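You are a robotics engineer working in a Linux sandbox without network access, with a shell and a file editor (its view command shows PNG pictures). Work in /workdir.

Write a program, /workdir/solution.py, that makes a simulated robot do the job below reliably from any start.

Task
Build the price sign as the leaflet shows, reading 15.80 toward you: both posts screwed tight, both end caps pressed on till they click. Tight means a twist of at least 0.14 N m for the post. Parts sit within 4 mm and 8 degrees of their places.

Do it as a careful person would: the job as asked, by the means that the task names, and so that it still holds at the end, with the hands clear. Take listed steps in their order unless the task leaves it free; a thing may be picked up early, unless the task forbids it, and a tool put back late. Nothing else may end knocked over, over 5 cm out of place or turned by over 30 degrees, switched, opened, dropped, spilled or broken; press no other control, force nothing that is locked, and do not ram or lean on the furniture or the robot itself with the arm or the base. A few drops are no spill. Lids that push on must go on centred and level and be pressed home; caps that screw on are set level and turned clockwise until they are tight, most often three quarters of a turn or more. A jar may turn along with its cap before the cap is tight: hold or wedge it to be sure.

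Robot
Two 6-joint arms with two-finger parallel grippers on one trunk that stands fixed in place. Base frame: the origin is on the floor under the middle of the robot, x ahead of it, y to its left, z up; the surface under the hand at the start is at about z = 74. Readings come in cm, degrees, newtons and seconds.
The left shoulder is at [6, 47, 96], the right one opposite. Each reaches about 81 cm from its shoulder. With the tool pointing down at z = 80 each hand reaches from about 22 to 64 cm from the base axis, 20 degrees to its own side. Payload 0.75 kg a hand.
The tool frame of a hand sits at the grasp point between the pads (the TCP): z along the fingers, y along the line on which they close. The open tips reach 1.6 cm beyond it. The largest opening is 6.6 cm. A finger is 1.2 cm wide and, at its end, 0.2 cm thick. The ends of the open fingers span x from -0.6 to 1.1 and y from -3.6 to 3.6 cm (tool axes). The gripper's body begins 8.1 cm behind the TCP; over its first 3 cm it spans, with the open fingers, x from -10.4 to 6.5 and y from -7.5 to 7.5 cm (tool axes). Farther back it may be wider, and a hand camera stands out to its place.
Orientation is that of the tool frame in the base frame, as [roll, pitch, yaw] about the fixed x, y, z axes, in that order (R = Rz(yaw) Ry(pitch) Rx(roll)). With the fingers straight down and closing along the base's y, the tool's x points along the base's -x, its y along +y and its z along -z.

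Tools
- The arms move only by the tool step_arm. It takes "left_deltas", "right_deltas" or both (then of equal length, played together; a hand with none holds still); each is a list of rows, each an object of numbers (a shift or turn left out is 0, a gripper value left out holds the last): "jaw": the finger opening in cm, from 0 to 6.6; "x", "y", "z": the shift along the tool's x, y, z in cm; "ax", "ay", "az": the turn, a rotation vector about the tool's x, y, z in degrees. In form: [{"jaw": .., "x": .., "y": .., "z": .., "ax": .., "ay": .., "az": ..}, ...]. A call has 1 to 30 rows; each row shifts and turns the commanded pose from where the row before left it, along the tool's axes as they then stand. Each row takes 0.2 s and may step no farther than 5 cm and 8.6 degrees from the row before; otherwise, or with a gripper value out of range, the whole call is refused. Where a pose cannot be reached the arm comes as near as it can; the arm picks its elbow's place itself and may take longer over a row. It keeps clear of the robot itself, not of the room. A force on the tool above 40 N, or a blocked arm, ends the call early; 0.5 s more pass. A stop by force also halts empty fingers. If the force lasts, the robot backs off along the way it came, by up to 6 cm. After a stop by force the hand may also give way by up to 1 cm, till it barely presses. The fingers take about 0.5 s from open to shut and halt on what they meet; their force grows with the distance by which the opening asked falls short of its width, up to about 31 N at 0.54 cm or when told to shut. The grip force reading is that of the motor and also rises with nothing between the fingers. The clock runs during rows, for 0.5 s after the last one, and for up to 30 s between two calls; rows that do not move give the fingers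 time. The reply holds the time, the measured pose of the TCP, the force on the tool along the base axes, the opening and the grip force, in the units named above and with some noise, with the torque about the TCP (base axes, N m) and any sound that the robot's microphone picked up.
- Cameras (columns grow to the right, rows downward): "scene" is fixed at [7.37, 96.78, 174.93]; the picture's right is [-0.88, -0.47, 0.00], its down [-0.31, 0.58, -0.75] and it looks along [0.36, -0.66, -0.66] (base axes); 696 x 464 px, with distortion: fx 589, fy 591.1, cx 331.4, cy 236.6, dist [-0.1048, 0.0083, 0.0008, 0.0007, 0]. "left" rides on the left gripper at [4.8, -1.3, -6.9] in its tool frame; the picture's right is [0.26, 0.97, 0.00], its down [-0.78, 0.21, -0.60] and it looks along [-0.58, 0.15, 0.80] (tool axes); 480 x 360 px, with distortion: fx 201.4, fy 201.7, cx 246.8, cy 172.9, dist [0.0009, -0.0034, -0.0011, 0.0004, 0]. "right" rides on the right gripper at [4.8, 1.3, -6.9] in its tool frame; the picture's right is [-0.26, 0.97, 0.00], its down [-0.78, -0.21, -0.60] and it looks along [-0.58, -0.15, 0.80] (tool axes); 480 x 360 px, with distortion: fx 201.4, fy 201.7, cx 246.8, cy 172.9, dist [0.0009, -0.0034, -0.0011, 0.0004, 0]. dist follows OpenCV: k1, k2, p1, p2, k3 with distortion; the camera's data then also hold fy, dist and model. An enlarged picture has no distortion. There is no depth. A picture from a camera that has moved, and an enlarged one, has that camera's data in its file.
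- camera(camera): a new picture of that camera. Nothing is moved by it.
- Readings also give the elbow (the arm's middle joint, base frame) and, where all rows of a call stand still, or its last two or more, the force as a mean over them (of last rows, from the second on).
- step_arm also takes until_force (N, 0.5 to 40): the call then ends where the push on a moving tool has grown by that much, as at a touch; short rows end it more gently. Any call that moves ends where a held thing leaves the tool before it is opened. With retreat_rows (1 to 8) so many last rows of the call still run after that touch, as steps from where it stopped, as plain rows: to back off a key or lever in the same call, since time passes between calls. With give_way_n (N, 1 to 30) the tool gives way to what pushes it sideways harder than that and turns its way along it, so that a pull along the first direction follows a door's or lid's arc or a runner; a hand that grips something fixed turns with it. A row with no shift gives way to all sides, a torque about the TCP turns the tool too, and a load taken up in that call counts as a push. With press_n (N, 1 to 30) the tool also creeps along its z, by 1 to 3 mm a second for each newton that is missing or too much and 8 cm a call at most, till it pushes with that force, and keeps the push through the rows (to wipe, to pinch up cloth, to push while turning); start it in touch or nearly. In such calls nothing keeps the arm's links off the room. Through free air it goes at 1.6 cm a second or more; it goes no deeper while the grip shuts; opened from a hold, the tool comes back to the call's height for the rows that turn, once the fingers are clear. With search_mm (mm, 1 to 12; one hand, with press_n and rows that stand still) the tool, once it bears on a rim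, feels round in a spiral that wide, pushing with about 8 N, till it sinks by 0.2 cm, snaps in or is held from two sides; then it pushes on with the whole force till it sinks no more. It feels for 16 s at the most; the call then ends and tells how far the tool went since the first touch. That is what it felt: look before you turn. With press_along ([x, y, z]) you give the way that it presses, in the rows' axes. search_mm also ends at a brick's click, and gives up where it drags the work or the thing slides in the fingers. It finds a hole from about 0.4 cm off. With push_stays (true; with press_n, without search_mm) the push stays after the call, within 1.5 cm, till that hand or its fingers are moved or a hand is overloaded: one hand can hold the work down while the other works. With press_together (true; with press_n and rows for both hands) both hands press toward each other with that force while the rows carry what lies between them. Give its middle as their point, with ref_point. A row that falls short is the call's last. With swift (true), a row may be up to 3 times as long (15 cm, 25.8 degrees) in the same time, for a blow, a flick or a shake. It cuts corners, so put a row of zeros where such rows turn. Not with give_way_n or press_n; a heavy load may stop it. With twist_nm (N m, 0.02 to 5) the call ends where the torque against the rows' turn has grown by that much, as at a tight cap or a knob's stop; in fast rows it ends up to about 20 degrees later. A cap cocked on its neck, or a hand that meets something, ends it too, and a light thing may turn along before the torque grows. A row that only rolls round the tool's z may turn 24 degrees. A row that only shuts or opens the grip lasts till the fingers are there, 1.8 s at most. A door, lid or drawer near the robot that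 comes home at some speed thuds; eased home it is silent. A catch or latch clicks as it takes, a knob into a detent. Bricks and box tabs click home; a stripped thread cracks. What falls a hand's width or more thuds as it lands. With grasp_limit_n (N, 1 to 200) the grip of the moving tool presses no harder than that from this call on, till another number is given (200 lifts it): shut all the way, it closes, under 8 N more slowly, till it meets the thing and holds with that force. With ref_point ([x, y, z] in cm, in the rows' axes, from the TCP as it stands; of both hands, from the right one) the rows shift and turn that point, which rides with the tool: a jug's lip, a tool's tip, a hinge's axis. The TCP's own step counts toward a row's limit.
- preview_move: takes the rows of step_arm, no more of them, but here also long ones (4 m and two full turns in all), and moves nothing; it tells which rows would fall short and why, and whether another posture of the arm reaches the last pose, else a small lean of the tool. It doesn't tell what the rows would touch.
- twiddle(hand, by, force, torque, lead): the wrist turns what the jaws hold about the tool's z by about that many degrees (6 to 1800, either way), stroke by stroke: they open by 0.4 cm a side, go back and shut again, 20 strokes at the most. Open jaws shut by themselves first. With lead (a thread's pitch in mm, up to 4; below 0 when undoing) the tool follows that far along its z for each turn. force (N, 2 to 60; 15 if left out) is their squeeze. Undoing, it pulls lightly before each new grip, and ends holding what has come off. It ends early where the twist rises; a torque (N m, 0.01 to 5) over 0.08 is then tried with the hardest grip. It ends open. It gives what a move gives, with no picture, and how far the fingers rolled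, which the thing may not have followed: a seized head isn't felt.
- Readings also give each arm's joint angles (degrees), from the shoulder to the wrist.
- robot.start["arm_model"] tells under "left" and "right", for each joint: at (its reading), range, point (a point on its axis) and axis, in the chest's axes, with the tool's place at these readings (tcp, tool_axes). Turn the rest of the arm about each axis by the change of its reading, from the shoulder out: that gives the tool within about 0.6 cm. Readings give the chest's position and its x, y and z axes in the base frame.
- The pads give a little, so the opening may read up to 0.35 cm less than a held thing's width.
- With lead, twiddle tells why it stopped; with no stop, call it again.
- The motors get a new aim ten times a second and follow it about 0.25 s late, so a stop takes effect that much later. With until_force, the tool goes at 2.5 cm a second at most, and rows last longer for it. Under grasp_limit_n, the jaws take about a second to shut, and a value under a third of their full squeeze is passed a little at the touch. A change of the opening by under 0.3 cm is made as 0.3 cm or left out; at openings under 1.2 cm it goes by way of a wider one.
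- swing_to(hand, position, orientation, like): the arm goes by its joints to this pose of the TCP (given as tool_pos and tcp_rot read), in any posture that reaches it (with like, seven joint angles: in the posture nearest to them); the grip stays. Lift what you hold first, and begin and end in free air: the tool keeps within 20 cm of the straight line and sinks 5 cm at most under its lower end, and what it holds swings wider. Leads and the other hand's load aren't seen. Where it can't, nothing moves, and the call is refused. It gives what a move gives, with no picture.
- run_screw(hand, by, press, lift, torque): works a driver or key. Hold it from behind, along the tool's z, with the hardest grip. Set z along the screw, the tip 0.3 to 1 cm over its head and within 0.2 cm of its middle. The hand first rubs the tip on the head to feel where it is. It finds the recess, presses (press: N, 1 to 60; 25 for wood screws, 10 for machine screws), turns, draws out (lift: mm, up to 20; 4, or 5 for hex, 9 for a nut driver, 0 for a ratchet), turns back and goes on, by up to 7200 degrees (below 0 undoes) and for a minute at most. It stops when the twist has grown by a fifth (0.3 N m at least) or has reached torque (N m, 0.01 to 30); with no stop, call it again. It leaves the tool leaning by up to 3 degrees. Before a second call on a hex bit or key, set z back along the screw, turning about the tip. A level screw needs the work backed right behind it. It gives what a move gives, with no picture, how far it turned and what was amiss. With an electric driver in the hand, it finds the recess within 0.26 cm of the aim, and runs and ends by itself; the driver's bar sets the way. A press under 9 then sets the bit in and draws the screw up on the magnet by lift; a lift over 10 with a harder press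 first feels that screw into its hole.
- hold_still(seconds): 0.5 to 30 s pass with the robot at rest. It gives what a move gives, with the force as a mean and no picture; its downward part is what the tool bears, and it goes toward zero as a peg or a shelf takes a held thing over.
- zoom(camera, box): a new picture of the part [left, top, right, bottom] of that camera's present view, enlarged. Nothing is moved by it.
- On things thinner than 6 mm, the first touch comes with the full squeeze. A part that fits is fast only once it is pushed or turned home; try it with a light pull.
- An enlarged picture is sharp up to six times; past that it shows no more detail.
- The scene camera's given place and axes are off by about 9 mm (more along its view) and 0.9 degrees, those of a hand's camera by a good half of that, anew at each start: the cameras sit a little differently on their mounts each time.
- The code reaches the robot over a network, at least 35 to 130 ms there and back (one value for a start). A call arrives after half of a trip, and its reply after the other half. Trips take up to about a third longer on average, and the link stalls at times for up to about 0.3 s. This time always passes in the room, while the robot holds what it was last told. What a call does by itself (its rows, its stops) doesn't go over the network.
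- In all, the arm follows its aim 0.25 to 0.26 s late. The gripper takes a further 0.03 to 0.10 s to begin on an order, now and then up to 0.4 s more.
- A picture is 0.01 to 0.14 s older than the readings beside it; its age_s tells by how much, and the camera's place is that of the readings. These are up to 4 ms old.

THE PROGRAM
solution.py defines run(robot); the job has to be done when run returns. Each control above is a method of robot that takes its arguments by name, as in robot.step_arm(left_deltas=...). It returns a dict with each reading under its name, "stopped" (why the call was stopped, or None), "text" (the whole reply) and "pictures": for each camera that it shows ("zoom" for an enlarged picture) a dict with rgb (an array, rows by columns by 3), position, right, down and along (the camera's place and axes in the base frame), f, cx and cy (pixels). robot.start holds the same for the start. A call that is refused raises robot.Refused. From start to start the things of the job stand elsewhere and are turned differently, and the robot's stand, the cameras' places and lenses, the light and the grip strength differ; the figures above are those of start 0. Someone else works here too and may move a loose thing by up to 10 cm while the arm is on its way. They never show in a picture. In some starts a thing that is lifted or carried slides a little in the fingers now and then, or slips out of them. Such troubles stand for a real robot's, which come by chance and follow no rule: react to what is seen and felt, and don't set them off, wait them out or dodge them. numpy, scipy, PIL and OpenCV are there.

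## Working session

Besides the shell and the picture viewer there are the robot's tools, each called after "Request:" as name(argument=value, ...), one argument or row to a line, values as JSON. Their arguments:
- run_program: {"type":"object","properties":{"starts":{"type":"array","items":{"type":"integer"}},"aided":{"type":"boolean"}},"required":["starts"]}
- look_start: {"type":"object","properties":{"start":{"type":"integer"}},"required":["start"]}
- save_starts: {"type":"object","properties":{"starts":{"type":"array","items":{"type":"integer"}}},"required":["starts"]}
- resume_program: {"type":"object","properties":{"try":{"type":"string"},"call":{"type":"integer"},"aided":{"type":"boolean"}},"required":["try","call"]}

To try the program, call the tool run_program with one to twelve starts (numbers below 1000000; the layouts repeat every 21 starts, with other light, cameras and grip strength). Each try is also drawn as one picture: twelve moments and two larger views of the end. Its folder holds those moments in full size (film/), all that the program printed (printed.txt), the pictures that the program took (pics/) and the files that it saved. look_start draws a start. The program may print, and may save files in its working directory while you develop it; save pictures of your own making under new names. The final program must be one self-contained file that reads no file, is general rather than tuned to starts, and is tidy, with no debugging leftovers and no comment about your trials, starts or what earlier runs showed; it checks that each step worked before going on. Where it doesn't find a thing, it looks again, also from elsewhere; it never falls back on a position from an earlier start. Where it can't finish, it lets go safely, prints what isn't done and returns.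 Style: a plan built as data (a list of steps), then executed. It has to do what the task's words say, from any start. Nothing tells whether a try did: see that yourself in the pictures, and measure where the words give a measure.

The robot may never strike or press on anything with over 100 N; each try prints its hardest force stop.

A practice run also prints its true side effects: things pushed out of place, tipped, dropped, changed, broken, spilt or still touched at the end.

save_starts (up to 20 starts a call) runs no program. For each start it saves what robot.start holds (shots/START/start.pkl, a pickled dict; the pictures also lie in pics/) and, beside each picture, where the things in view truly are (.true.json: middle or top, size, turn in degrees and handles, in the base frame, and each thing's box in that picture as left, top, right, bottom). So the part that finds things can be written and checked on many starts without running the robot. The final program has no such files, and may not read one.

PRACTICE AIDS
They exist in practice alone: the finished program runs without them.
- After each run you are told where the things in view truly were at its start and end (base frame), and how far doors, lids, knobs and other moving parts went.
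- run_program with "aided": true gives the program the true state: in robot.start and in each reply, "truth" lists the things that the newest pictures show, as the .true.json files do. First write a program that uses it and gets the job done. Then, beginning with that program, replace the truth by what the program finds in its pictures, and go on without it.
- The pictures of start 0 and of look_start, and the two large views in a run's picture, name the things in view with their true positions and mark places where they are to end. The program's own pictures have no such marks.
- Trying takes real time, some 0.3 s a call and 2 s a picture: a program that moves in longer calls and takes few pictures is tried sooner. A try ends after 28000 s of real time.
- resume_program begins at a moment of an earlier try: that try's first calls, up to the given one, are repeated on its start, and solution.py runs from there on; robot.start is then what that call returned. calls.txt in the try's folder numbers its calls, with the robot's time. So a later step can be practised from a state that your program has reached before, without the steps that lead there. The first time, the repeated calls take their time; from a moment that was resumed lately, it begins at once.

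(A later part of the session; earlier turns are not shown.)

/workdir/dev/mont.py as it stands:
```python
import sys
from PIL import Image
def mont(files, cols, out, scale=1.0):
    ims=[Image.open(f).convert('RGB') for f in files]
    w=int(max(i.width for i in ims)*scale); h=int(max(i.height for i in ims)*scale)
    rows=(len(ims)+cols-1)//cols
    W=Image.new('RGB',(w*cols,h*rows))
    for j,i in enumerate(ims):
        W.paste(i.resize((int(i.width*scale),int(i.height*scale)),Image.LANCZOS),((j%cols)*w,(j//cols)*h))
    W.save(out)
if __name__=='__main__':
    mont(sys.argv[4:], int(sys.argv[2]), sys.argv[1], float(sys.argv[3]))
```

View /tmp/m.png

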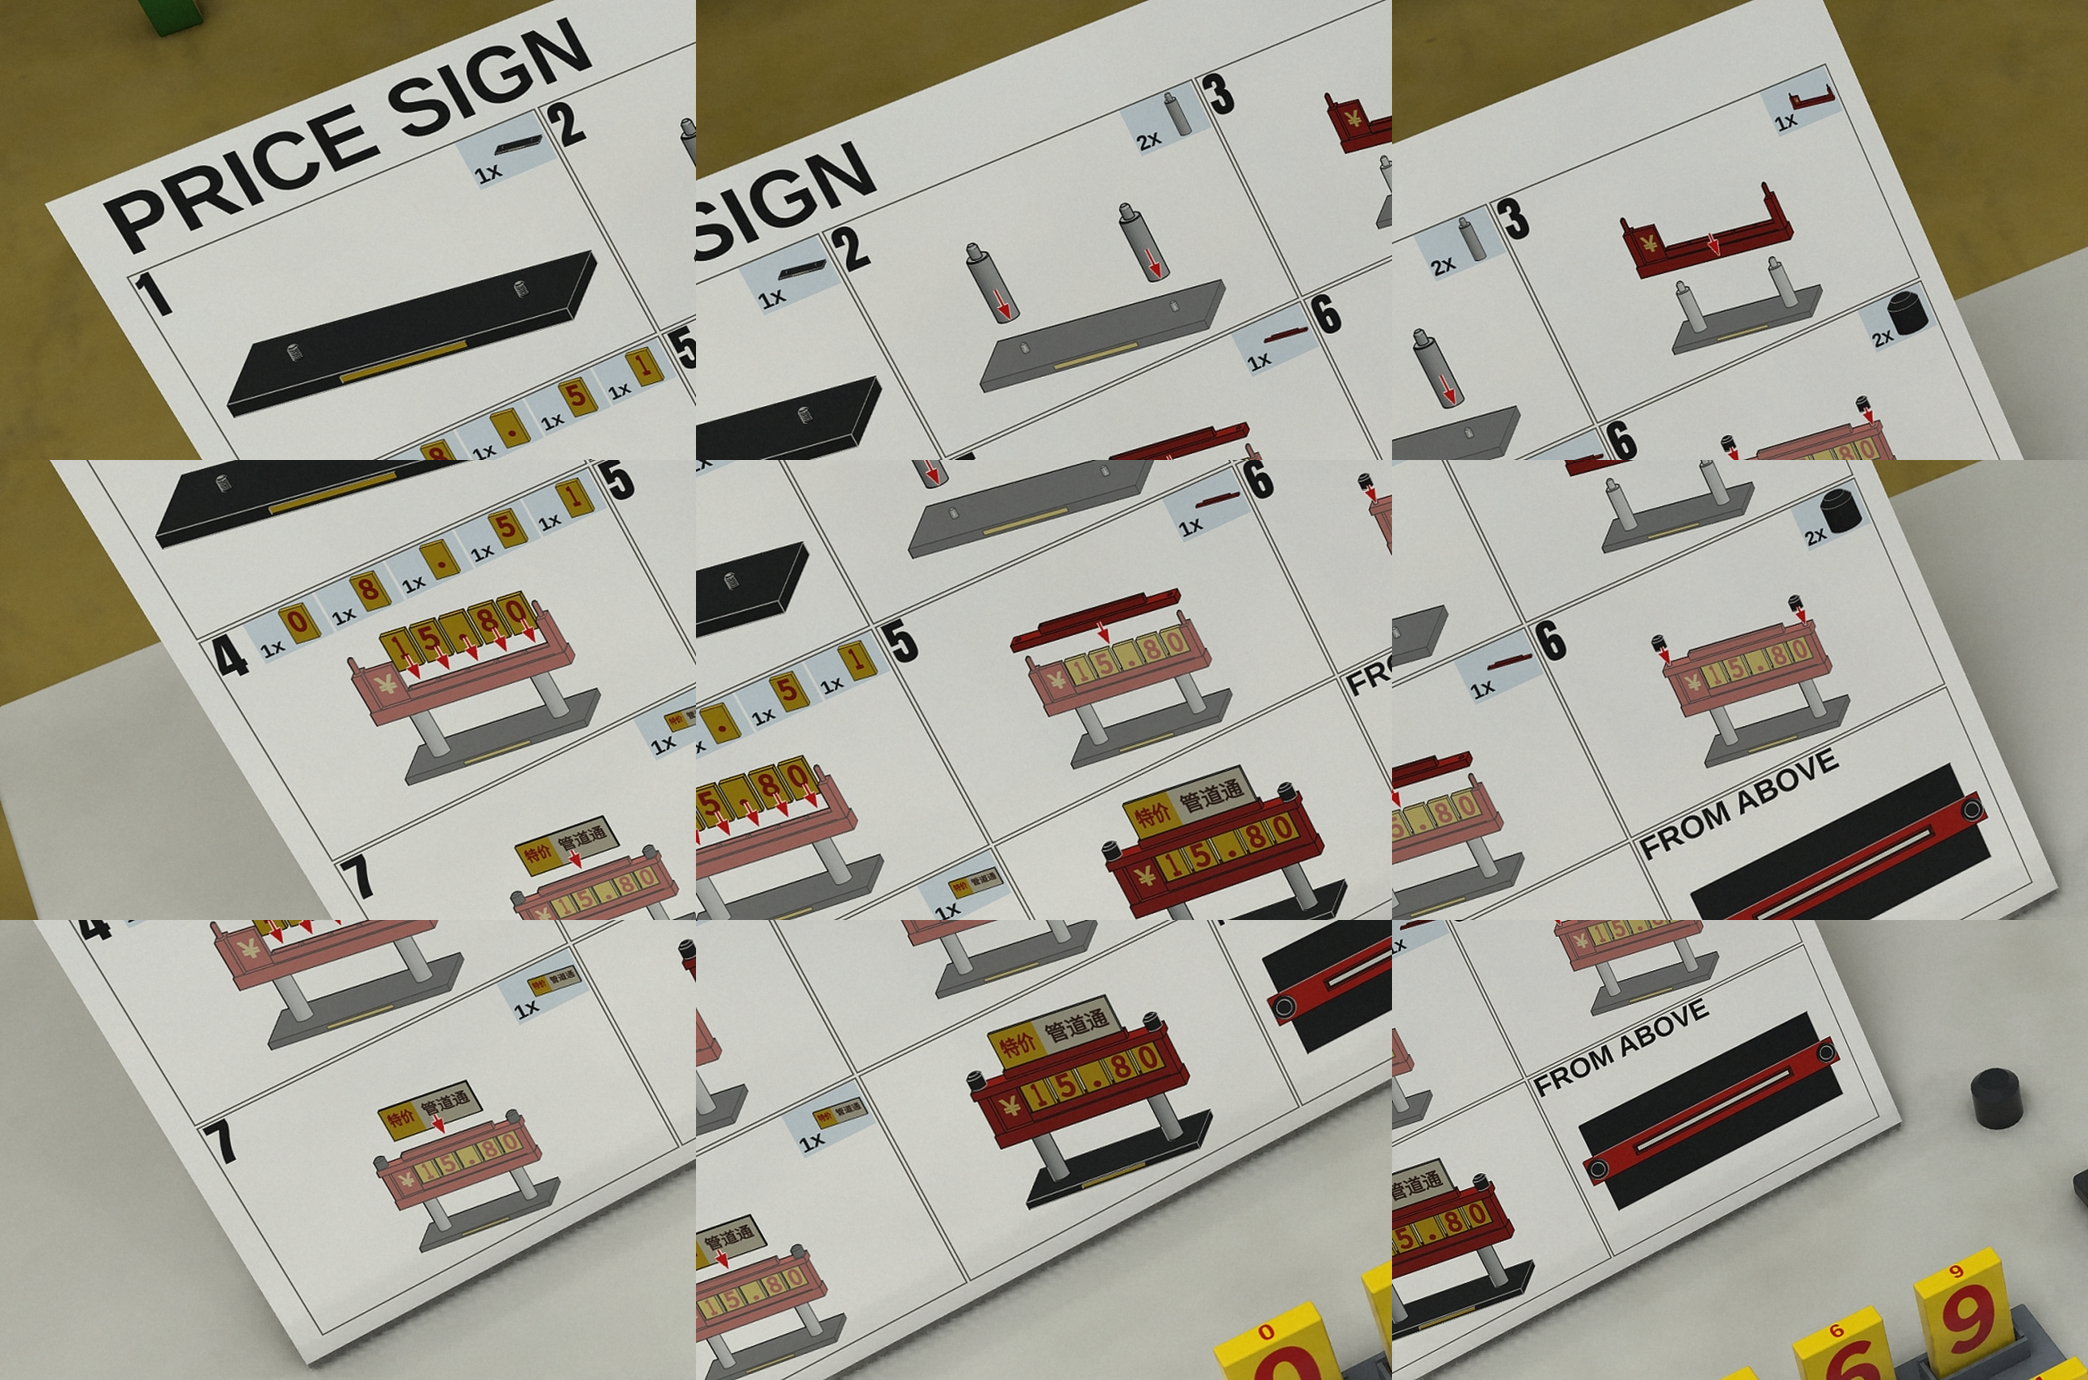

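```bash
cd /workdir; cat > dev/t_fk.py << 'EOF'
import pickle, numpy as np
from scipy.spatial.transform import Rotation as Ro
np.set_printoptions(precision=3,suppress=True)
for st in (0,7):
  s=pickle.load(open(f'shots/{st}/start.pkl','rb'))
  for h in ('left','right'):
    m=s['arm_model'][h]
    idx=[0,1,3,4,5,6]
    P=np.array(m['point'])[idx];A=np.array(m['axis'])[idx];q0=np.array(m['at'])[idx]
    def fk(q):
        R=np.eye(3);t=np.zeros(3);pts=[];ax=[]
        for i in range(6):
            pts.append(R@P[i]+t); ax.append(R@A[i])
            Ri=Ro.from_rotvec(A[i]/np.linalg.norm(A[i])*np.radians(q[i]-q0[i])).as_matrix()
            t=t+R@(P[i]-Ri@P[i]);R=R@Ri
        return R@np.array(m['tcp'])+t+[0,0,96],R@np.array(m['tool_axes']).T,np.array(pts),np.array(ax)
    p,R,pts,ax=fk(np.zeros(6));print(h,p,'\n',R,'\n',np.c_[pts,ax])
    if st==7 and h=='left':
        for q in ([15.2,19.8,62.3,0.2,98.5,15.1],[-49.1,4.7,98.0,-0.1,79.3,-49.2]):
            p,R,_,_=fk(np.array(q));print(p,Ro.from_matrix(R).as_euler('xyz',degrees=True))
EOF
python3 dev/t_fk.py
```

```text
left [ 11.967  47.005 175.97 ] 
 [[ 1.     0.001 -0.001]
 [-0.001  1.     0.   ]
 [ 0.001 -0.     1.   ]] 
 [[ 6.    47.    -4.81   0.     0.    -1.   ]
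 [ 6.    47.     0.     0.     1.     0.   ]
 [11.961 46.996 29.998  0.     1.     0.   ]
 [11.959 46.998 49.997 -0.     0.    -1.   ]
 [11.964 47.004 59.999  0.     1.    -0.   ]
 [11.967 47.003 70.47  -0.    -0.    -1.   ]]
right [ 11.946 -46.998 175.987] 
 [[ 1.    -0.001 -0.001]
 [ 0.001  1.     0.   ]
 [ 0.001 -0.     1.   ]] 
 [[  6.    -47.     -4.8     0.      0.      1.   ]
 [  6.    -47.      0.     -0.      1.      0.   ]
 [ 11.951 -47.     30.001  -0.      1.      0.   ]
 [ 11.953 -47.002  50.004  -0.      0.      1.   ]
 [ 11.949 -47.004  60.005  -0.      1.     -0.   ]
 [ 11.947 -47.003  70.486   0.      0.      1.   ]]
left [ 11.951  46.995 175.966] 
 [[ 1.     0.001 -0.001]
 [-0.001  1.     0.   ]
 [ 0.001 -0.     1.   ]] 
 [[ 6.    47.    -4.8    0.     0.    -1.   ]
 [ 6.    47.     0.    -0.     1.     0.   ]
 [11.959 47.004 29.997 -0.     1.     0.   ]
 [11.953 47.002 50.    -0.     0.    -1.   ]
 [11.96  47.001 59.994 -0.     1.    -0.   ]
 [11.961 46.997 70.465 -0.    -0.    -1.   ]]
[ 49.678  35.061 106.357] [-179.966   -0.592  179.924]
[30.185 74.957 98.853] [-178.545   -1.34   179.916]
right [ 11.937 -46.999 175.966] 
 [[ 1.    -0.001 -0.001]
 [ 0.001  1.    -0.   ]
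 [ 0.001  0.     1.   ]] 
 [[  6.    -47.     -4.81    0.      0.      1.   ]
 [  6.    -47.      0.     -0.      1.      0.   ]
 [ 11.953 -47.004  29.995  -0.      1.     -0.   ]
 [ 11.953 -46.997  49.995  -0.     -0.      1.   ]
 [ 11.947 -47.     59.995  -0.      1.      0.   ]
 [ 11.942 -46.997  70.475  -0.     -0.      1.   ]]
```

```bash
cd /workdir; cat > solution.py << 'EOF'
import numpy as np, time, os, sys
from scipy.spatial.transform import Rotation as Ro
def run(robot):
    def show(r, h='left'):
        b=[t for t in r['truth'] if t['name']=='sign base']
        print(r['time_s'], r[h+'_tool_pos'], r[h+'_tcp_rot'], r[h+'_ft_force'], r[h+'_joint angles'], r['stopped'], b)
    # tool tilted, pointing along (0.8,-0.6) outward
    R=Ro.from_euler('z',-30,degrees=True)*Ro.from_euler('y',-45,degrees=True)*Ro.from_euler('xyz',[180,0,180],degrees=True)
    r=robot.step_arm(left_deltas=[{'jaw':0}]); show(r)
    r=robot.swing_to(hand='left', position=[61.5,15,90], orientation=list(R.as_euler('xyz',degrees=True))); show(r)
    robot.camera(camera='left')
    def mv(d,n,**kw):
        d=R.inv().apply(np.array(d)/n)
        r=robot.step_arm(left_deltas=[dict(x=d[0],y=d[1],z=d[2])]*n,**kw); show(r); return r
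    mv([0,0,-12.5],6)
    robot.camera(camera='left')
    robot.zoom(camera='scene',box=[250,180,420,340])
    for k in range(6):
        mv([0,0,-0.4],2)
    robot.zoom(camera='scene',box=[250,180,420,340])
    for k in range(8):
        mv([-1,0,0],3)
        r=robot.zoom(camera='scene',box=[250,180,420,340]); print([t for t in r['truth'] if t['name']=='sign base'])
    mv([0,0,12],6)
    r=robot.camera(camera='scene')
EOF
```

```text
(no output)
```

Request:
run_program(
  starts=[4],
  aided=true,
)

```text
start 4: the program ran to its end; ended at 23 s after 31 calls; force stops 0; side effects: none; picture: runs/005_start4/film.png
truly, at the start (base frame, cm): sign frame middle [42.3, -8.5, 79.5], turned -7.0 degrees; figure one tile middle [46.5, 31.9, 77.6], turned -90.0 degrees; figure five tile middle [53.5, 42.7, 77.6], turned -90.0 degrees; point tile middle [46.5, 37.3, 77.6], turned -90.0 degrees; figure eight tile middle [46.5, 48.1, 77.6], turned -90.0 degrees; figure zero tile middle [53.5, 48.1, 77.6], turned -90.0 degrees; top rail middle [46.8, -33.3, 75.4], turned -95.0 degrees; offer card middle [59.0, -20.0, 78.1], turned -90.0 degrees; post middle [41.8, 44.4, 75.2], turned -59.0 degrees; post middle [39.7, -21.4, 75.2], turned -103.0 degrees; end cap middle [43.7, 16.9, 75.1], turned -119.0 degrees; end cap middle [33.2, 16.2, 75.1], turned -36.0 degrees; sign base middle [55.0, 10.0, 75.2], turned -90.0 degrees; figure nine tile middle [53.5, 31.9, 77.6], turned -90.0 degrees; figure six tile middle [53.5, 37.3, 77.6], turned -90.0 degrees; figure three tile middle [46.5, 42.7, 77.6], turned -90.0 degrees
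truly, at the end (base frame, cm): sign frame middle [42.3, -8.5, 79.5], turned -7.0 degrees; figure one tile middle [46.5, 31.9, 77.6], turned -90.0 degrees; figure five tile middle [53.5, 42.7, 77.6], turned -90.0 degrees; point tile middle [46.5, 37.3, 77.6], turned -90.0 degrees; figure eight tile middle [46.5, 48.1, 77.6], turned -90.0 degrees; figure zero tile middle [53.5, 48.1, 77.6], turned -90.0 degrees; top rail middle [46.8, -33.3, 75.4], turned -95.0 degrees; offer card middle [59.0, -20.0, 78.1], turned -90.0 degrees; post middle [41.8, 44.4, 75.2], turned -59.0 degrees; post middle [39.7, -21.4, 75.2], turned -103.0 degrees; end cap middle [43.4, 16.8, 75.1], turned -119.0 degrees; end cap middle [33.2, 16.2, 75.1], turned -36.0 degrees; sign base middle [51.5, 9.8, 75.2], turned -76.0 degrees; figure nine tile middle [53.5, 31.9, 77.6], turned -90.0 degrees; figure six tile middle [53.5, 37.3, 77.6], turned -90.0 degrees; figure three tile middle [46.5, 42.7, 77.6], turned -90.0 degrees
.3, 151.6] [29.6, -13.3, 2.5] [29.9, 49.6, 0.0, 85.0, -0.6, -1.8, 1.6] None [{'name': 'sign base', 'centre': [54.3, 10.0, 75.2], 'size': [27.0, 10.0, 2.5], 'yaw': -87.0, 'tilt': 0, 'foot_top_z': [74.0, 76.5]}]
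[{'name': 'sign base', 'centre': [54.3, 10.0, 75.2], 'size': [27.0, 10.0, 2.5], 'yaw': -87.0, 'tilt': 0, 'foot_top_z': [74.0, 76.5]}]
16.4 [59.57, 16.0, 76.42] [179.9, 47.6, 151.7] [30.7, -2.8, -0.5] [30.6, 48.3, 0.0, 87.8, 26.2, -4.1, -24.6] None [{'name': 'sign base', 'centre': [53.8, 10.1, 75.2], 'size': [27.0, 10.0, 2.5], 'yaw': -85.0, 'tilt': 0, 'foot_top_z': [74.0, 76.5]}]
[{'name': 'sign base', 'centre': [53.8, 10.1, 75.2], 'size': [27.0, 10.0, 2.5], 'yaw': -85.0, 'tilt': 0, 'foot_top_z': [74.0, 76.5]}]
17.6 [58.76, 16.18, 76.49] [179.9, 47.7, 152.3] [30.2, -2.5, 1.1] [31.1, 47.2, 0.0, 90.2, 27.4, -5.6, -25.0] None [{'name': 'sign base', 'centre': [53.3, 10.0, 75.2], 'size': [27.0, 10.0, 2.5], 'yaw': -83.0, 'tilt': 0, 'foot_top_z': [74.0, 76.5]}]
[{'name': 'sign base', 'centre': [53.3, 10.0, 75.2], 'size': [27.0, 10.0, 2.5], 'yaw': -83.0, 'tilt': 0, 'foot_top_z': [74.0, 76.5]}]
18.9 [57.97, 16.32, 76.56] [-180.0, 47.8, 152.6] [30.9, -2.6, 2.2] [31.6, 46.1, 0.0, 92.4, 26.4, -6.9, -23.5] None [{'name': 'sign base', 'centre': [52.8, 10.0, 75.2], 'size': [27.0, 10.0, 2.5], 'yaw': -81.0, 'tilt': 0, 'foot_top_z': [74.0, 76.5]}]
[{'name': 'sign base', 'centre': [52.8, 10.0, 75.2], 'size': [27.0, 10.0, 2.5], 'yaw': -81.0, 'tilt': 0, 'foot_top_z': [74.0, 76.5]}]
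20.0 [57.08, 16.4, 76.63] [-180.0, 47.9, 152.6] [29.1, -2.2, 3.1] [32.1, 45.1, 0.0, 94.8, 25.1, -8.4, -21.7] None [{'name': 'sign base', 'centre': [52.3, 9.9, 75.2], 'size': [27.0, 10.0, 2.5], 'yaw': -79.0, 'tilt': 0, 'foot_top_z': [74.0, 76.5]}]
[{'name': 'sign base', 'centre': [52.3, 9.9, 75.2], 'size': [27.0, 10.0, 2.5], 'yaw': -79.0, 'tilt': 0, 'foot_top_z': [74.0, 76.5]}]
21.3 [56.3, 16.44, 76.69] [-180.0, 48.0, 152.8] [30.2, -0.9, 3.5] [32.6, 44.1, 0.0, 96.9, 24.9, -9.7, -20.9] None [{'name': 'sign base', 'centre': [51.8, 9.8, 75.2], 'size': [27.0, 10.0, 2.5], 'yaw': -77.0, 'tilt': 0, 'foot_top_z': [74.0, 76.5]}]
[{'name': 'sign base', 'centre': [51.8, 9.8, 75.2], 'size': [27.0, 10.0, 2.5], 'yaw': -77.0, 'tilt': 0, 'foot_top_z': [74.0, 76.5]}]
23.2 [52.71, 15.43, 84.2] [179.0, 41.9, 148.7] [-1.1, 2.4, -6.6] [35.4, 30.7, 0.0, 100.3, 153.0, -8.2, -150.2] None [{'name': 'sign base', 'centre': [51.5, 9.8, 75.2], 'size': [27.0, 10.0, 2.5], 'yaw': -76.0, 'tilt': 0, 'foot_top_z': [74.0, 76.5]}]
```

```bash
cd /workdir; grep -v '^\[' runs/005_start4/printed.txt | sed "s/{'name': 'sign base', //; s/'size': \[27.0, 10.0, 2.5\], //; s/'foot_top.*//"; cd runs/005_start4/pics; ls *.png; python3 /workdir/dev/mont.py /tmp/m.png 2 1 $(ls *_left.png | tail -2) $(ls *zoom.png | sed -n '2p;$p')
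```

```text
1.2 [34.31, 8.94, 102.8] [179.3, -0.4, 179.9] [4.2, -5.3, 4.3] [53.4, 24.3, 0.0, 62.2, 0.0, 94.4, 53.3] None ['centre': [55.0, 10.0, 75.2], 'yaw': -90.0, 'tilt': 0, 
3.4 [61.32, 14.91, 89.58] [-179.9, 44.5, 150.0] [3.8, -2.4, 5.1] [30.1, 36.8, 0.0, 78.0, 0.1, 20.7, 0.0] None ['centre': [55.0, 10.0, 75.2], 'yaw': -90.0, 'tilt': 0, 
5.3 [61.0, 15.22, 76.74] [180.0, 43.9, 149.8] [-10.7, 5.9, 4.7] [30.0, 50.2, 0.0, 80.2, 1.3, 5.7, -1.5] None ['centre': [55.0, 10.0, 75.2], 'yaw': -90.0, 'tilt': 0, 
6.4 [61.02, 15.24, 76.5] [-179.9, 43.8, 150.0] [-12.5, 8.1, 8.4] [30.0, 50.6, 0.0, 80.1, 1.7, 5.5, -1.8] None ['centre': [55.0, 10.0, 75.2], 'yaw': -90.0, 'tilt': 0, 
7.4 [61.16, 15.2, 76.41] [-179.9, 44.3, 150.0] [-12.3, 6.7, 10.0] [29.9, 50.9, 0.0, 79.9, 1.9, 5.0, -2.0] None ['centre': [55.0, 10.0, 75.2], 'yaw': -90.0, 'tilt': 0, 
8.3 [61.28, 15.15, 76.32] [-179.8, 44.6, 150.1] [-15.3, 7.4, 10.8] [29.9, 51.1, 0.0, 79.7, 2.1, 4.6, -2.2] None ['centre': [55.0, 10.0, 75.2], 'yaw': -90.0, 'tilt': 0, 
9.3 [61.44, 15.16, 76.24] [-179.8, 44.9, 150.1] [-14.2, 7.3, 13.2] [29.8, 51.5, 0.0, 79.4, 3.1, 4.2, -3.2] None ['centre': [55.0, 10.0, 75.2], 'yaw': -90.0, 'tilt': 0, 
10.2 [61.64, 15.12, 76.11] [-179.8, 45.4, 150.3] [-9.8, 6.0, 13.6] [29.8, 51.9, 0.0, 79.1, 2.8, 3.6, -2.8] None ['centre': [55.0, 10.0, 75.2], 'yaw': -90.0, 'tilt': 0, 
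11.2 [61.81, 15.09, 76.07] [-179.7, 45.9, 150.4] [-12.4, 7.8, 14.5] [29.7, 52.2, 0.0, 78.9, 2.8, 3.1, -2.7] None ['centre': [55.0, 10.0, 75.2], 'yaw': -90.0, 'tilt': 0, 
12.4 [61.77, 15.16, 76.1] [-179.2, 47.1, 151.3] [27.8, -14.3, 3.7] [29.7, 52.0, 0.0, 80.0, -0.7, 0.9, 1.3] None ['centre': [55.0, 10.0, 75.2], 'yaw': -90.0, 'tilt': 0, 
13.6 [61.05, 15.43, 76.21] [-178.9, 47.1, 151.6] [27.8, -15.7, 2.2] [29.8, 50.7, 0.0, 82.6, -5.8, -0.4, 6.7] None ['centre': [54.7, 10.0, 75.2], 'yaw': -89.0, 'tilt': 0, 
15.3 [60.37, 15.69, 76.34] [-178.9, 47.3, 151.6] [29.6, -13.3, 2.5] [29.9, 49.6, 0.0, 85.0, -0.6, -1.8, 1.6] None ['centre': [54.3, 10.0, 75.2], 'yaw': -87.0, 'tilt': 0, 
16.4 [59.57, 16.0, 76.42] [179.9, 47.6, 151.7] [30.7, -2.8, -0.5] [30.6, 48.3, 0.0, 87.8, 26.2, -4.1, -24.6] None ['centre': [53.8, 10.1, 75.2], 'yaw': -85.0, 'tilt': 0, 
17.6 [58.76, 16.18, 76.49] [179.9, 47.7, 152.3] [30.2, -2.5, 1.1] [31.1, 47.2, 0.0, 90.2, 27.4, -5.6, -25.0] None ['centre': [53.3, 10.0, 75.2], 'yaw': -83.0, 'tilt': 0, 
18.9 [57.97, 16.32, 76.56] [-180.0, 47.8, 152.6] [30.9, -2.6, 2.2] [31.6, 46.1, 0.0, 92.4, 26.4, -6.9, -23.5] None ['centre': [52.8, 10.0, 75.2], 'yaw': -81.0, 'tilt': 0, 
20.0 [57.08, 16.4, 76.63] [-180.0, 47.9, 152.6] [29.1, -2.2, 3.1] [32.1, 45.1, 0.0, 94.8, 25.1, -8.4, -21.7] None ['centre': [52.3, 9.9, 75.2], 'yaw': -79.0, 'tilt': 0, 
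21.3 [56.3, 16.44, 76.69] [-180.0, 48.0, 152.8] [30.2, -0.9, 3.5] [32.6, 44.1, 0.0, 96.9, 24.9, -9.7, -20.9] None ['centre': [51.8, 9.8, 75.2], 'yaw': -77.0, 'tilt': 0, 
23.2 [52.71, 15.43, 84.2] [179.0, 41.9, 148.7] [-1.1, 2.4, -6.6] [35.4, 30.7, 0.0, 100.3, 153.0, -8.2, -150.2] None ['centre': [51.5, 9.8, 75.2], 'yaw': -76.0, 'tilt': 0, 
000_left.png
000_right.png
000_scene.png
003_left.png
006_left.png
007_zoom.png
015_zoom.png
017_zoom.png
019_zoom.png
021_zoom.png
024_zoom.png
026_zoom.png
028_zoom.png
030_zoom.png
032_zoom.png
035_scene.png
```

View /tmp/m.png

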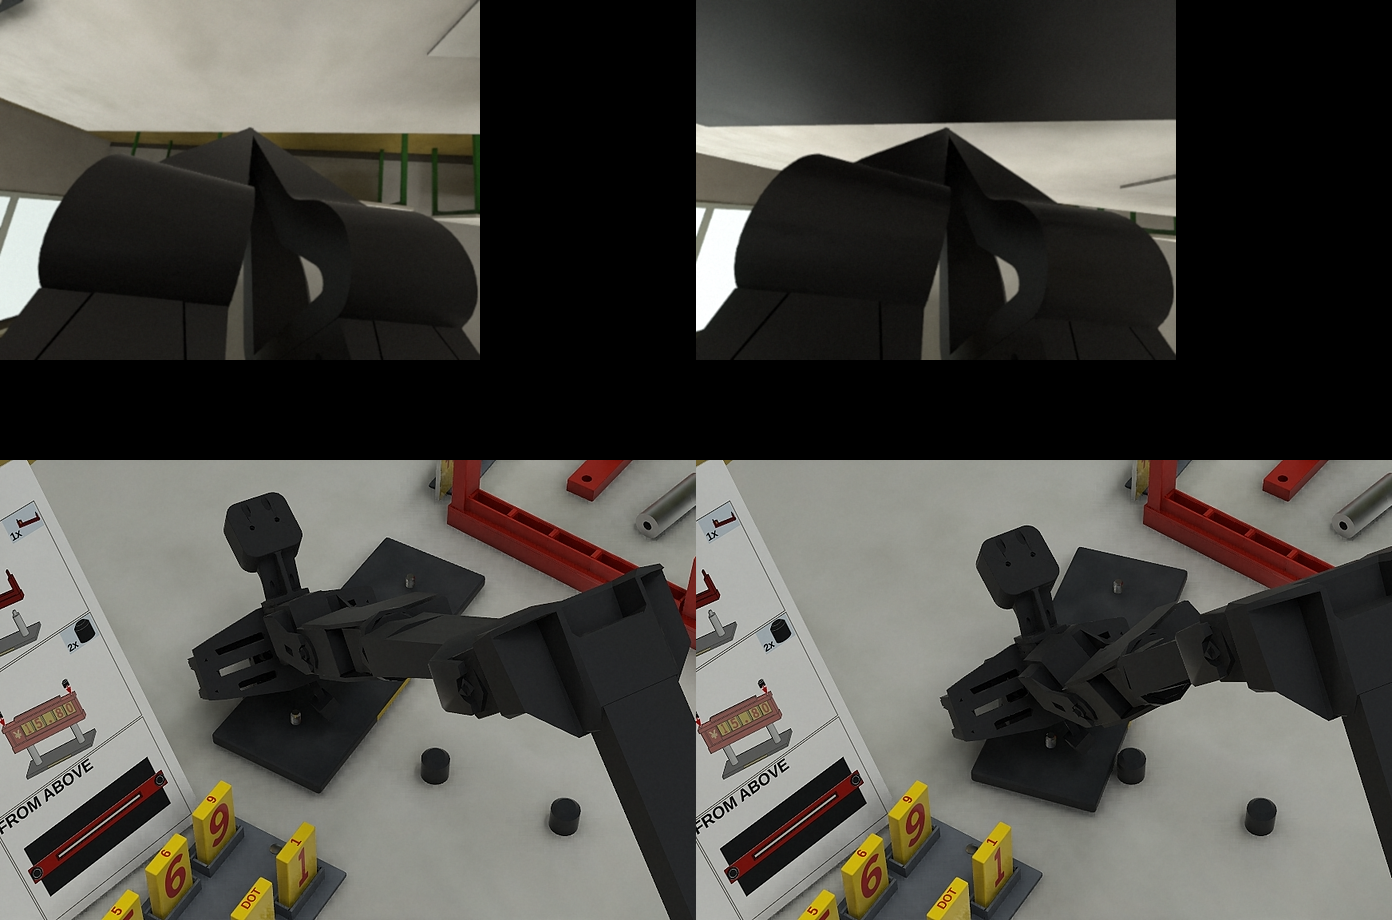

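```bash
cd /workdir; cat > solution.py << 'EOF'
import numpy as np, time, os, sys
from scipy.spatial.transform import Rotation as Ro
def run(robot):
    def show(r, h='left'):
        b=[(t['centre'],t['yaw']) for t in r['truth'] if t['name']=='sign base']
        print(r['time_s'], r[h+'_tool_pos'], r[h+'_tcp_rot'], r[h+'_ft_force'], r[h+'_joint angles'], r['stopped'], b)
    R=Ro.from_euler('y',-25,degrees=True)*Ro.from_euler('xyz',[180,0,180],degrees=True)
    r=robot.swing_to(hand='left', position=[47,10,88], orientation=list(R.as_euler('xyz',degrees=True))); show(r)
    robot.camera(camera='left')
    def mv(d,n,**kw):
        d=R.inv().apply(np.array(d)/n)
        r=robot.step_arm(left_deltas=[dict(x=d[0],y=d[1],z=d[2])]*n,**kw); show(r); return r
    mv([0,0,-11],6)
    robot.camera(camera='left')
    robot.zoom(camera='scene',box=[250,180,420,340])
    for k in range(16):
        mv([1,0,0],3)
    r=robot.zoom(camera='scene',box=[250,180,420,340]); show(mv([-1,0,0],2))
    mv([0,0,12],6)
    r=robot.camera(camera='scene')
EOF
```

```text
(no output)
```

Request:
run_program(
  starts=[4],
  aided=true,
)

```text
start 4: the program ran to its end; ended at 25 s after 25 calls; force stops 4, the hardest at 40 N; side effects: none; picture: runs/006_start4/film.png
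truly, at the start (base frame, cm): sign frame middle [42.3, -8.5, 79.5], turned -7.0 degrees; figure one tile middle [46.5, 31.9, 77.6], turned -90.0 degrees; figure five tile middle [53.5, 42.7, 77.6], turned -90.0 degrees; point tile middle [46.5, 37.3, 77.6], turned -90.0 degrees; figure eight tile middle [46.5, 48.1, 77.6], turned -90.0 degrees; figure zero tile middle [53.5, 48.1, 77.6], turned -90.0 degrees; top rail middle [46.8, -33.3, 75.4], turned -95.0 degrees; offer card middle [59.0, -20.0, 78.1], turned -90.0 degrees; post middle [41.8, 44.4, 75.2], turned -59.0 degrees; post middle [39.7, -21.4, 75.2], turned -103.0 degrees; end cap middle [43.7, 16.9, 75.1], turned -119.0 degrees; end cap middle [33.2, 16.2, 75.1], turned -36.0 degrees; sign base middle [55.0, 10.0, 75.2], turned -90.0 degrees; figure nine tile middle [53.5, 31.9, 77.6], turned -90.0 degrees; figure six tile middle [53.5, 37.3, 77.6], turned -90.0 degrees; figure three tile middle [46.5, 42.7, 77.6], turned -90.0 degrees
truly, at the end (base frame, cm): sign frame middle [42.3, -8.5, 79.5], turned -7.0 degrees; figure one tile middle [46.5, 31.9, 77.6], turned -90.0 degrees; figure five tile middle [53.5, 42.7, 77.6], turned -90.0 degrees; point tile middle [46.5, 37.3, 77.6], turned -90.0 degrees; figure eight tile middle [46.5, 48.1, 77.6], turned -90.0 degrees; figure zero tile middle [53.5, 48.1, 77.6], turned -90.0 degrees; top rail middle [46.8, -33.3, 75.4], turned -95.0 degrees; offer card middle [59.0, -20.0, 78.1], turned -90.0 degrees; post middle [41.8, 44.4, 75.2], turned -59.0 degrees; post middle [39.7, -21.4, 75.2], turned -103.0 degrees; end cap middle [43.7, 16.9, 75.1], turned -119.0 degrees; end cap middle [33.2, 16.2, 75.1], turned -36.0 degrees; sign base middle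 [56.7, 10.0, 75.2], turned -89.0 degrees; figure nine tile middle [53.5, 31.9, 77.6], turned -90.0 degrees; figure six tile middle [53.5, 37.3, 77.6], turned -90.0 degrees; figure three tile middle [46.5, 42.7, 77.6], turned -90.0 degrees

10.7 [49.4, 8.28, 75.78] [-179.9, 22.1, -179.8] [-23.7, 16.8, 4.1] [47.2, 51.6, 0.0, 69.9, -22.7, 45.4, 61.5] None [([55.3, 10.0, 75.2], -91.0)]
11.9 [49.55, 7.56, 75.78] [-179.3, 21.6, -179.5] [-32.1, 18.4, 6.0] [47.3, 52.8, 0.0, 67.4, -21.3, 46.5, 60.6] None [([55.4, 10.0, 75.2], -91.0)]
13.3 [49.94, 6.98, 75.76] [-179.2, 21.3, -179.5] [3.4, -3.4, 2.7] [47.3, 54.1, 0.0, 64.5, -20.4, 47.9, 59.7] stopped in row 3 (left hand): the force on the tool passed its limit at 40 N (the readings are from after the stop); the commanded pose is now the measured one [([55.8, 10.0, 75.2], -90.0)]
14.4 [49.95, 6.52, 75.91] [-178.8, 20.7, -179.3] [-24.5, 19.4, 5.1] [47.4, 54.7, 0.0, 62.9, -19.3, 49.1, 58.9] None [([55.8, 10.0, 75.2], -90.0)]
15.6 [50.04, 5.75, 75.8] [-178.4, 20.1, -179.1] [-32.2, 19.9, 6.8] [47.7, 56.3, 0.0, 59.7, -18.0, 50.7, 58.1] None [([55.9, 10.0, 75.2], -90.0)]
16.7 [50.74, 5.27, 75.81] [-178.0, 20.0, -178.8] [-33.3, 19.0, 7.0] [47.4, 58.0, 0.0, 56.3, -17.2, 52.0, 57.1] None [([56.5, 10.0, 75.2], -89.0)]
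17.6 [50.94, 5.16, 75.8] [-178.2, 20.2, -179.2] [16.6, -17.9, 1.1] [47.4, 58.5, 0.0, 55.1, -17.3, 52.6, 56.7] stopped in row 2 (left hand): the force on the tool passed its limit at 40 N (the readings are from after the stop); the commanded pose is now the measured one [([56.7, 10.0, 75.2], -89.0)]
18.8 [51.02, 4.72, 76.0] [-177.5, 19.5, -178.1] [-24.8, 21.8, 3.9] [47.4, 59.3, 0.0, 53.1, -16.1, 53.8, 56.7] None [([56.7, 10.0, 75.2], -89.0)]
19.9 [51.08, 4.08, 75.86] [-177.0, 18.7, -177.8] [-32.4, 21.7, 5.3] [47.5, 61.0, 0.0, 49.7, -14.8, 55.6, 56.1] None [([56.7, 10.0, 75.2], -89.0)]
20.8 [51.08, 3.83, 75.85] [-177.0, 18.6, -177.8] [2.0, -3.6, -0.3] [47.6, 61.4, 0.0, 48.8, -14.6, 56.1, 56.0] stopped in row 2 (left hand): the force on the tool passed its limit at 40 N (the readings are from after the stop); the commanded pose is now the measured one [([56.7, 10.0, 75.2], -89.0)]
21.9 [51.15, 3.29, 75.99] [-176.5, 17.9, -177.1] [-27.7, 24.0, 4.4] [47.7, 62.9, 0.0, 45.5, -13.5, 58.2, 55.8] None [([56.7, 10.0, 75.2], -89.0)]
22.9 [51.07, 3.8, 75.86] [-177.3, 18.7, -178.1] [18.4, -21.4, 0.8] [47.7, 61.7, 0.0, 48.3, -14.8, 56.5, 55.9] None [([56.7, 10.0, 75.2], -89.0)]
22.9 [51.07, 3.8, 75.86] [-177.3, 18.7, -178.1] [18.4, -21.4, 0.8] [47.7, 61.7, 0.0, 48.3, -14.8, 56.5, 55.9] None [([56.7, 10.0, 75.2], -89.0)]
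24.7 [52.09, 4.87, 85.54] [-178.6, 17.4, -178.4] [-2.0, 3.2, -8.4] [46.2, 55.6, 0.0, 41.0, -12.4, 71.0, 50.3] None [([56.7, 10.0, 75.2], -89.0)]
```

```bash
cd /workdir; cat runs/006_start4/printed.txt
```

```text
1.6 [46.82, 9.91, 87.75] [179.6, 24.5, 179.8] [2.7, -3.5, 6.7] [48.8, 34.2, 0.0, 78.5, -23.2, 53.3, 60.4] None [([55.0, 10.0, 75.2], -90.0)]
3.5 [46.77, 10.09, 76.83] [179.4, 24.6, 179.9] [1.7, -2.8, 5.1] [48.8, 44.8, 0.0, 82.3, -29.4, 40.4, 69.3] None [([55.0, 10.0, 75.2], -90.0)]
4.8 [47.53, 10.31, 76.31] [179.2, 24.4, 179.6] [-12.3, 13.5, 3.9] [48.0, 46.0, 0.0, 80.9, -28.9, 40.4, 67.9] None [([55.0, 10.0, 75.2], -90.0)]
5.9 [48.55, 10.27, 76.34] [179.2, 24.3, 179.6] [-13.8, 14.6, 4.4] [47.1, 47.2, 0.0, 78.4, -28.0, 41.3, 66.0] None [([55.0, 10.0, 75.2], -90.0)]
7.0 [49.03, 10.11, 76.03] [179.3, 23.8, -179.9] [-17.1, 15.3, 4.0] [46.7, 48.5, 0.0, 76.3, -26.7, 42.2, 64.9] None [([55.0, 10.0, 75.2], -90.0)]
8.2 [49.09, 9.34, 75.79] [179.9, 22.9, -179.3] [-29.9, 16.8, 7.5] [46.9, 49.8, 0.0, 73.8, -24.9, 43.4, 63.9] None [([55.0, 10.0, 75.2], -90.0)]
9.6 [49.36, 8.77, 75.83] [179.8, 22.8, -179.9] [4.0, -4.9, -0.3] [47.0, 50.8, 0.0, 71.6, -24.1, 44.4, 62.5] stopped in row 3 (left hand): the force on the tool passed its limit at 40 N (the readings are from after the stop); the commanded pose is now the measured one [([55.3, 10.0, 75.2], -91.0)]
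10.7 [49.4, 8.28, 75.78] [-179.9, 22.1, -179.8] [-23.7, 16.8, 4.1] [47.2, 51.6, 0.0, 69.9, -22.7, 45.4, 61.5] None [([55.3, 10.0, 75.2], -91.0)]
11.9 [49.55, 7.56, 75.78] [-179.3, 21.6, -179.5] [-32.1, 18.4, 6.0] [47.3, 52.8, 0.0, 67.4, -21.3, 46.5, 60.6] None [([55.4, 10.0, 75.2], -91.0)]
13.3 [49.94, 6.98, 75.76] [-179.2, 21.3, -179.5] [3.4, -3.4, 2.7] [47.3, 54.1, 0.0, 64.5, -20.4, 47.9, 59.7] stopped in row 3 (left hand): the force on the tool passed its limit at 40 N (the readings are from after the stop); the commanded pose is now the measured one [([55.8, 10.0, 75.2], -90.0)]
14.4 [49.95, 6.52, 75.91] [-178.8, 20.7, -179.3] [-24.5, 19.4, 5.1] [47.4, 54.7, 0.0, 62.9, -19.3, 49.1, 58.9] None [([55.8, 10.0, 75.2], -90.0)]
15.6 [50.04, 5.75, 75.8] [-178.4, 20.1, -179.1] [-32.2, 19.9, 6.8] [47.7, 56.3, 0.0, 59.7, -18.0, 50.7, 58.1] None [([55.9, 10.0, 75.2], -90.0)]
16.7 [50.74, 5.27, 75.81] [-178.0, 20.0, -178.8] [-33.3, 19.0, 7.0] [47.4, 58.0, 0.0, 56.3, -17.2, 52.0, 57.1] None [([56.5, 10.0, 75.2], -89.0)]
17.6 [50.94, 5.16, 75.8] [-178.2, 20.2, -179.2] [16.6, -17.9, 1.1] [47.4, 58.5, 0.0, 55.1, -17.3, 52.6, 56.7] stopped in row 2 (left hand): the force on the tool passed its limit at 40 N (the readings are from after the stop); the commanded pose is now the measured one [([56.7, 10.0, 75.2], -89.0)]
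18.8 [51.02, 4.72, 76.0] [-177.5, 19.5, -178.1] [-24.8, 21.8, 3.9] [47.4, 59.3, 0.0, 53.1, -16.1, 53.8, 56.7] None [([56.7, 10.0, 75.2], -89.0)]
19.9 [51.08, 4.08, 75.86] [-177.0, 18.7, -177.8] [-32.4, 21.7, 5.3] [47.5, 61.0, 0.0, 49.7, -14.8, 55.6, 56.1] None [([56.7, 10.0, 75.2], -89.0)]
20.8 [51.08, 3.83, 75.85] [-177.0, 18.6, -177.8] [2.0, -3.6, -0.3] [47.6, 61.4, 0.0, 48.8, -14.6, 56.1, 56.0] stopped in row 2 (left hand): the force on the tool passed its limit at 40 N (the readings are from after the stop); the commanded pose is now the measured one [([56.7, 10.0, 75.2], -89.0)]
21.9 [51.15, 3.29, 75.99] [-176.5, 17.9, -177.1] [-27.7, 24.0, 4.4] [47.7, 62.9, 0.0, 45.5, -13.5, 58.2, 55.8] None [([56.7, 10.0, 75.2], -89.0)]
22.9 [51.07, 3.8, 75.86] [-177.3, 18.7, -178.1] [18.4, -21.4, 0.8] [47.7, 61.7, 0.0, 48.3, -14.8, 56.5, 55.9] None [([56.7, 10.0, 75.2], -89.0)]
22.9 [51.07, 3.8, 75.86] [-177.3, 18.7, -178.1] [18.4, -21.4, 0.8] [47.7, 61.7, 0.0, 48.3, -14.8, 56.5, 55.9] None [([56.7, 10.0, 75.2], -89.0)]
24.7 [52.09, 4.87, 85.54] [-178.6, 17.4, -178.4] [-2.0, 3.2, -8.4] [46.2, 55.6, 0.0, 41.0, -12.4, 71.0, 50.3] None [([56.7, 10.0, 75.2], -89.0)]
```

```bash
cd /workdir
cat > dev/kin.py << 'EOF'
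import numpy as np
from scipy.spatial.transform import Rotation

def rot(v):
    """Rotation matrix of a rotation vector in radians."""
    x, y, z = v
    a = (x * x + y * y + z * z) ** 0.5
    K = np.array([[0.0, -z, y], [z, 0.0, -x], [-y, x, 0.0]])
    if a < 1e-9:
        return np.eye(3) + K
    return np.eye(3) + np.sin(a) / a * K + (1 - np.cos(a)) / (a * a) * K @ K
def rotvec(R): return Rotation.from_matrix(R).as_rotvec()
def rx(d): return rot((np.radians(d), 0, 0))
def ry(d): return rot((0, np.radians(d), 0))
def rz(d): return rot((0, 0, np.radians(d)))
def pose(p=(0, 0, 0), R=None):
    T = np.eye(4); T[:3, 3] = p
    if R is not None: T[:3, :3] = R
    return T
def inv(T): return pose(-T[:3, :3].T @ T[:3, 3], T[:3, :3].T)
def apply(T, P): return np.asarray(P) @ T[:3, :3].T + T[:3, 3]
DOWN = np.diag([-1.0, 1.0, -1.0])
UPPER = np.array([5.955, 0, 30.0]); FORE = 30.0; HAND = 19.98
def shoulder(side): return np.array([6.0, 47.0 if side == 'left' else -47.0, 96.0])
def signs(side):
    s = -1.0 if side == 'left' else 1.0
    return np.array([s, 1, 1, s, 1, s])
LO = np.array([-175, -104, 2, -175, -105, -175.0]); HI = np.array([175, 70, 178, 175, 126, 175.0])
def chain(side, q):
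    """q in degrees (as read); returns tool pose, joint points, joint axes."""
    s = signs(side); a = q * s
    R1 = rz(a[0]); R2 = R1 @ ry(a[1]); R3 = R2 @ ry(a[2]); R4 = R3 @ rz(a[3]); R5 = R4 @ ry(a[4]); R6 = R5 @ rz(a[5])
    S = shoulder(side); E = S + R2 @ UPPER; W = E + FORE * R3[:, 2]
    T = pose(W + HAND * R5[:, 2], R6)
    return T, np.array([S, S, E, W, W, W]), np.array([R1[:, 2], R1[:, 1], R1[:, 1], R3[:, 2], R4[:, 1], R5[:, 2]]) * s[:, None]
def fk(side, q): return chain(side, q)[0]
def jac(side, q):
    T, P, A = chain(side, q)
    return np.vstack([np.cross(A, T[:3, 3] - P).T, A.T])
def ik_all(side, T):
    w = T[:3, 3] - HAND * T[:3, 2] - shoulder(side)
    r, d = np.hypot(w[0], w[1]), np.linalg.norm(w)
    L = np.linalg.norm(UPPER); off = np.arctan2(UPPER[0], UPPER[2])
    c = (d * d - L * L - FORE ** 2) / (2 * L * FORE)
    if abs(c) > 1: return []
    b = np.arccos(c)
    a1 = np.degrees(np.arctan2(w[1], w[0]))
    a2 = np.degrees(np.arctan2(r, w[2]) - np.arctan2(FORE * np.sin(b), L + FORE * np.cos(b)) - off)
    a3 = np.degrees(b + off)
    M = (rz(a1) @ ry(a2 + a3)).T @ T[:3, :3]
    out = []
    for s in (1, -1):
        a5 = np.degrees(np.arctan2(s * np.hypot(M[0, 2], M[1, 2]), M[2, 2]))
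        a4 = np.degrees(np.arctan2(s * M[1, 2], s * M[0, 2])); a6 = np.degrees(np.arctan2(s * M[2, 1], -s * M[2, 0]))
        out.append(np.array([a1, a2, a3, a4, a5, a6]) * signs(side))
    return out
def ik(side, T, like):
    s = ik_all(side, T)
    if not s: return None
    return min(s, key=lambda q: np.abs(q - like).sum())
def read_pose(r, side):
    return pose(r[side + '_tool_pos'], Rotation.from_euler('xyz', r[side + '_tcp_rot'], degrees=True).as_matrix())
def read_q(r, side): return np.delete(np.array(r[side + '_joint angles'], float), 2)
def euler(T): return [float(v) for v in Rotation.from_matrix(T[:3, :3]).as_euler('xyz', degrees=True)]
def row(A, B):
    D = inv(A) @ B; v = np.degrees(rotvec(D[:3, :3]))
    return dict(x=float(D[0, 3]), y=float(D[1, 3]), z=float(D[2, 3]), ax=float(v[0]), ay=float(v[1]), az=float(v[2]))
EOF
cat > solution.py << 'EOF'
import sys, pickle; sys.path.insert(0,'/workdir/dev')
from kin import *
np.set_printoptions(precision=2,suppress=True,linewidth=200)
def run(robot):
    rng=np.random.default_rng(int(robot.start['left_tool_pos'][0]*100))
    log=[]
    for side in ('left','right'):
        sg=1 if side=='left' else -1
        for p,R in (((35,20*sg,95),DOWN),((40,4*sg,92),rx(-25*sg)@rz(90)@DOWN),((45,40*sg,88),ry(-25)@DOWN)):
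            T=pose(p,R)
            r=robot.swing_to(hand=side,position=list(p),orientation=euler(T))
            qc=ik(side,T,read_q(r,side))
            def rec(r,qc):
                q=read_q(r,side); M=read_pose(r,side); q2=ik(side,M,q)
                W=np.r_[np.array(r[side+'_ft_force']),np.array(r[side+'_torque'])*100]
                tau=jac(side,q).T@W/100
                log.append((side,qc.copy(),q,q2,tau))
                print(side,q,'ikdiff',q2-q,'lag',qc-q2,'tau',tau,r['stopped'])
            rec(r,qc)
            for k in range(14):
                d=rng.choice([-1,1],6)*np.array([1,2,2,2,2,2.])*rng.uniform(.5,1.2,6)
                if k%2: d*=0.3
                q1=qc+d
                rows=[row(fk(side,qc+d*i/3),fk(side,qc+d*(i+1)/3)) for i in range(3)]
                r=robot.step_arm(**{side+'_deltas':rows+[{}]})
                qc=q1; rec(r,qc)
        robot.swing_to(hand=side,position=[30,60*sg,100],orientation=[180,0,180])
    pickle.dump(log,open('log.pkl','wb'))
EOF
```

```text
(no output)
```

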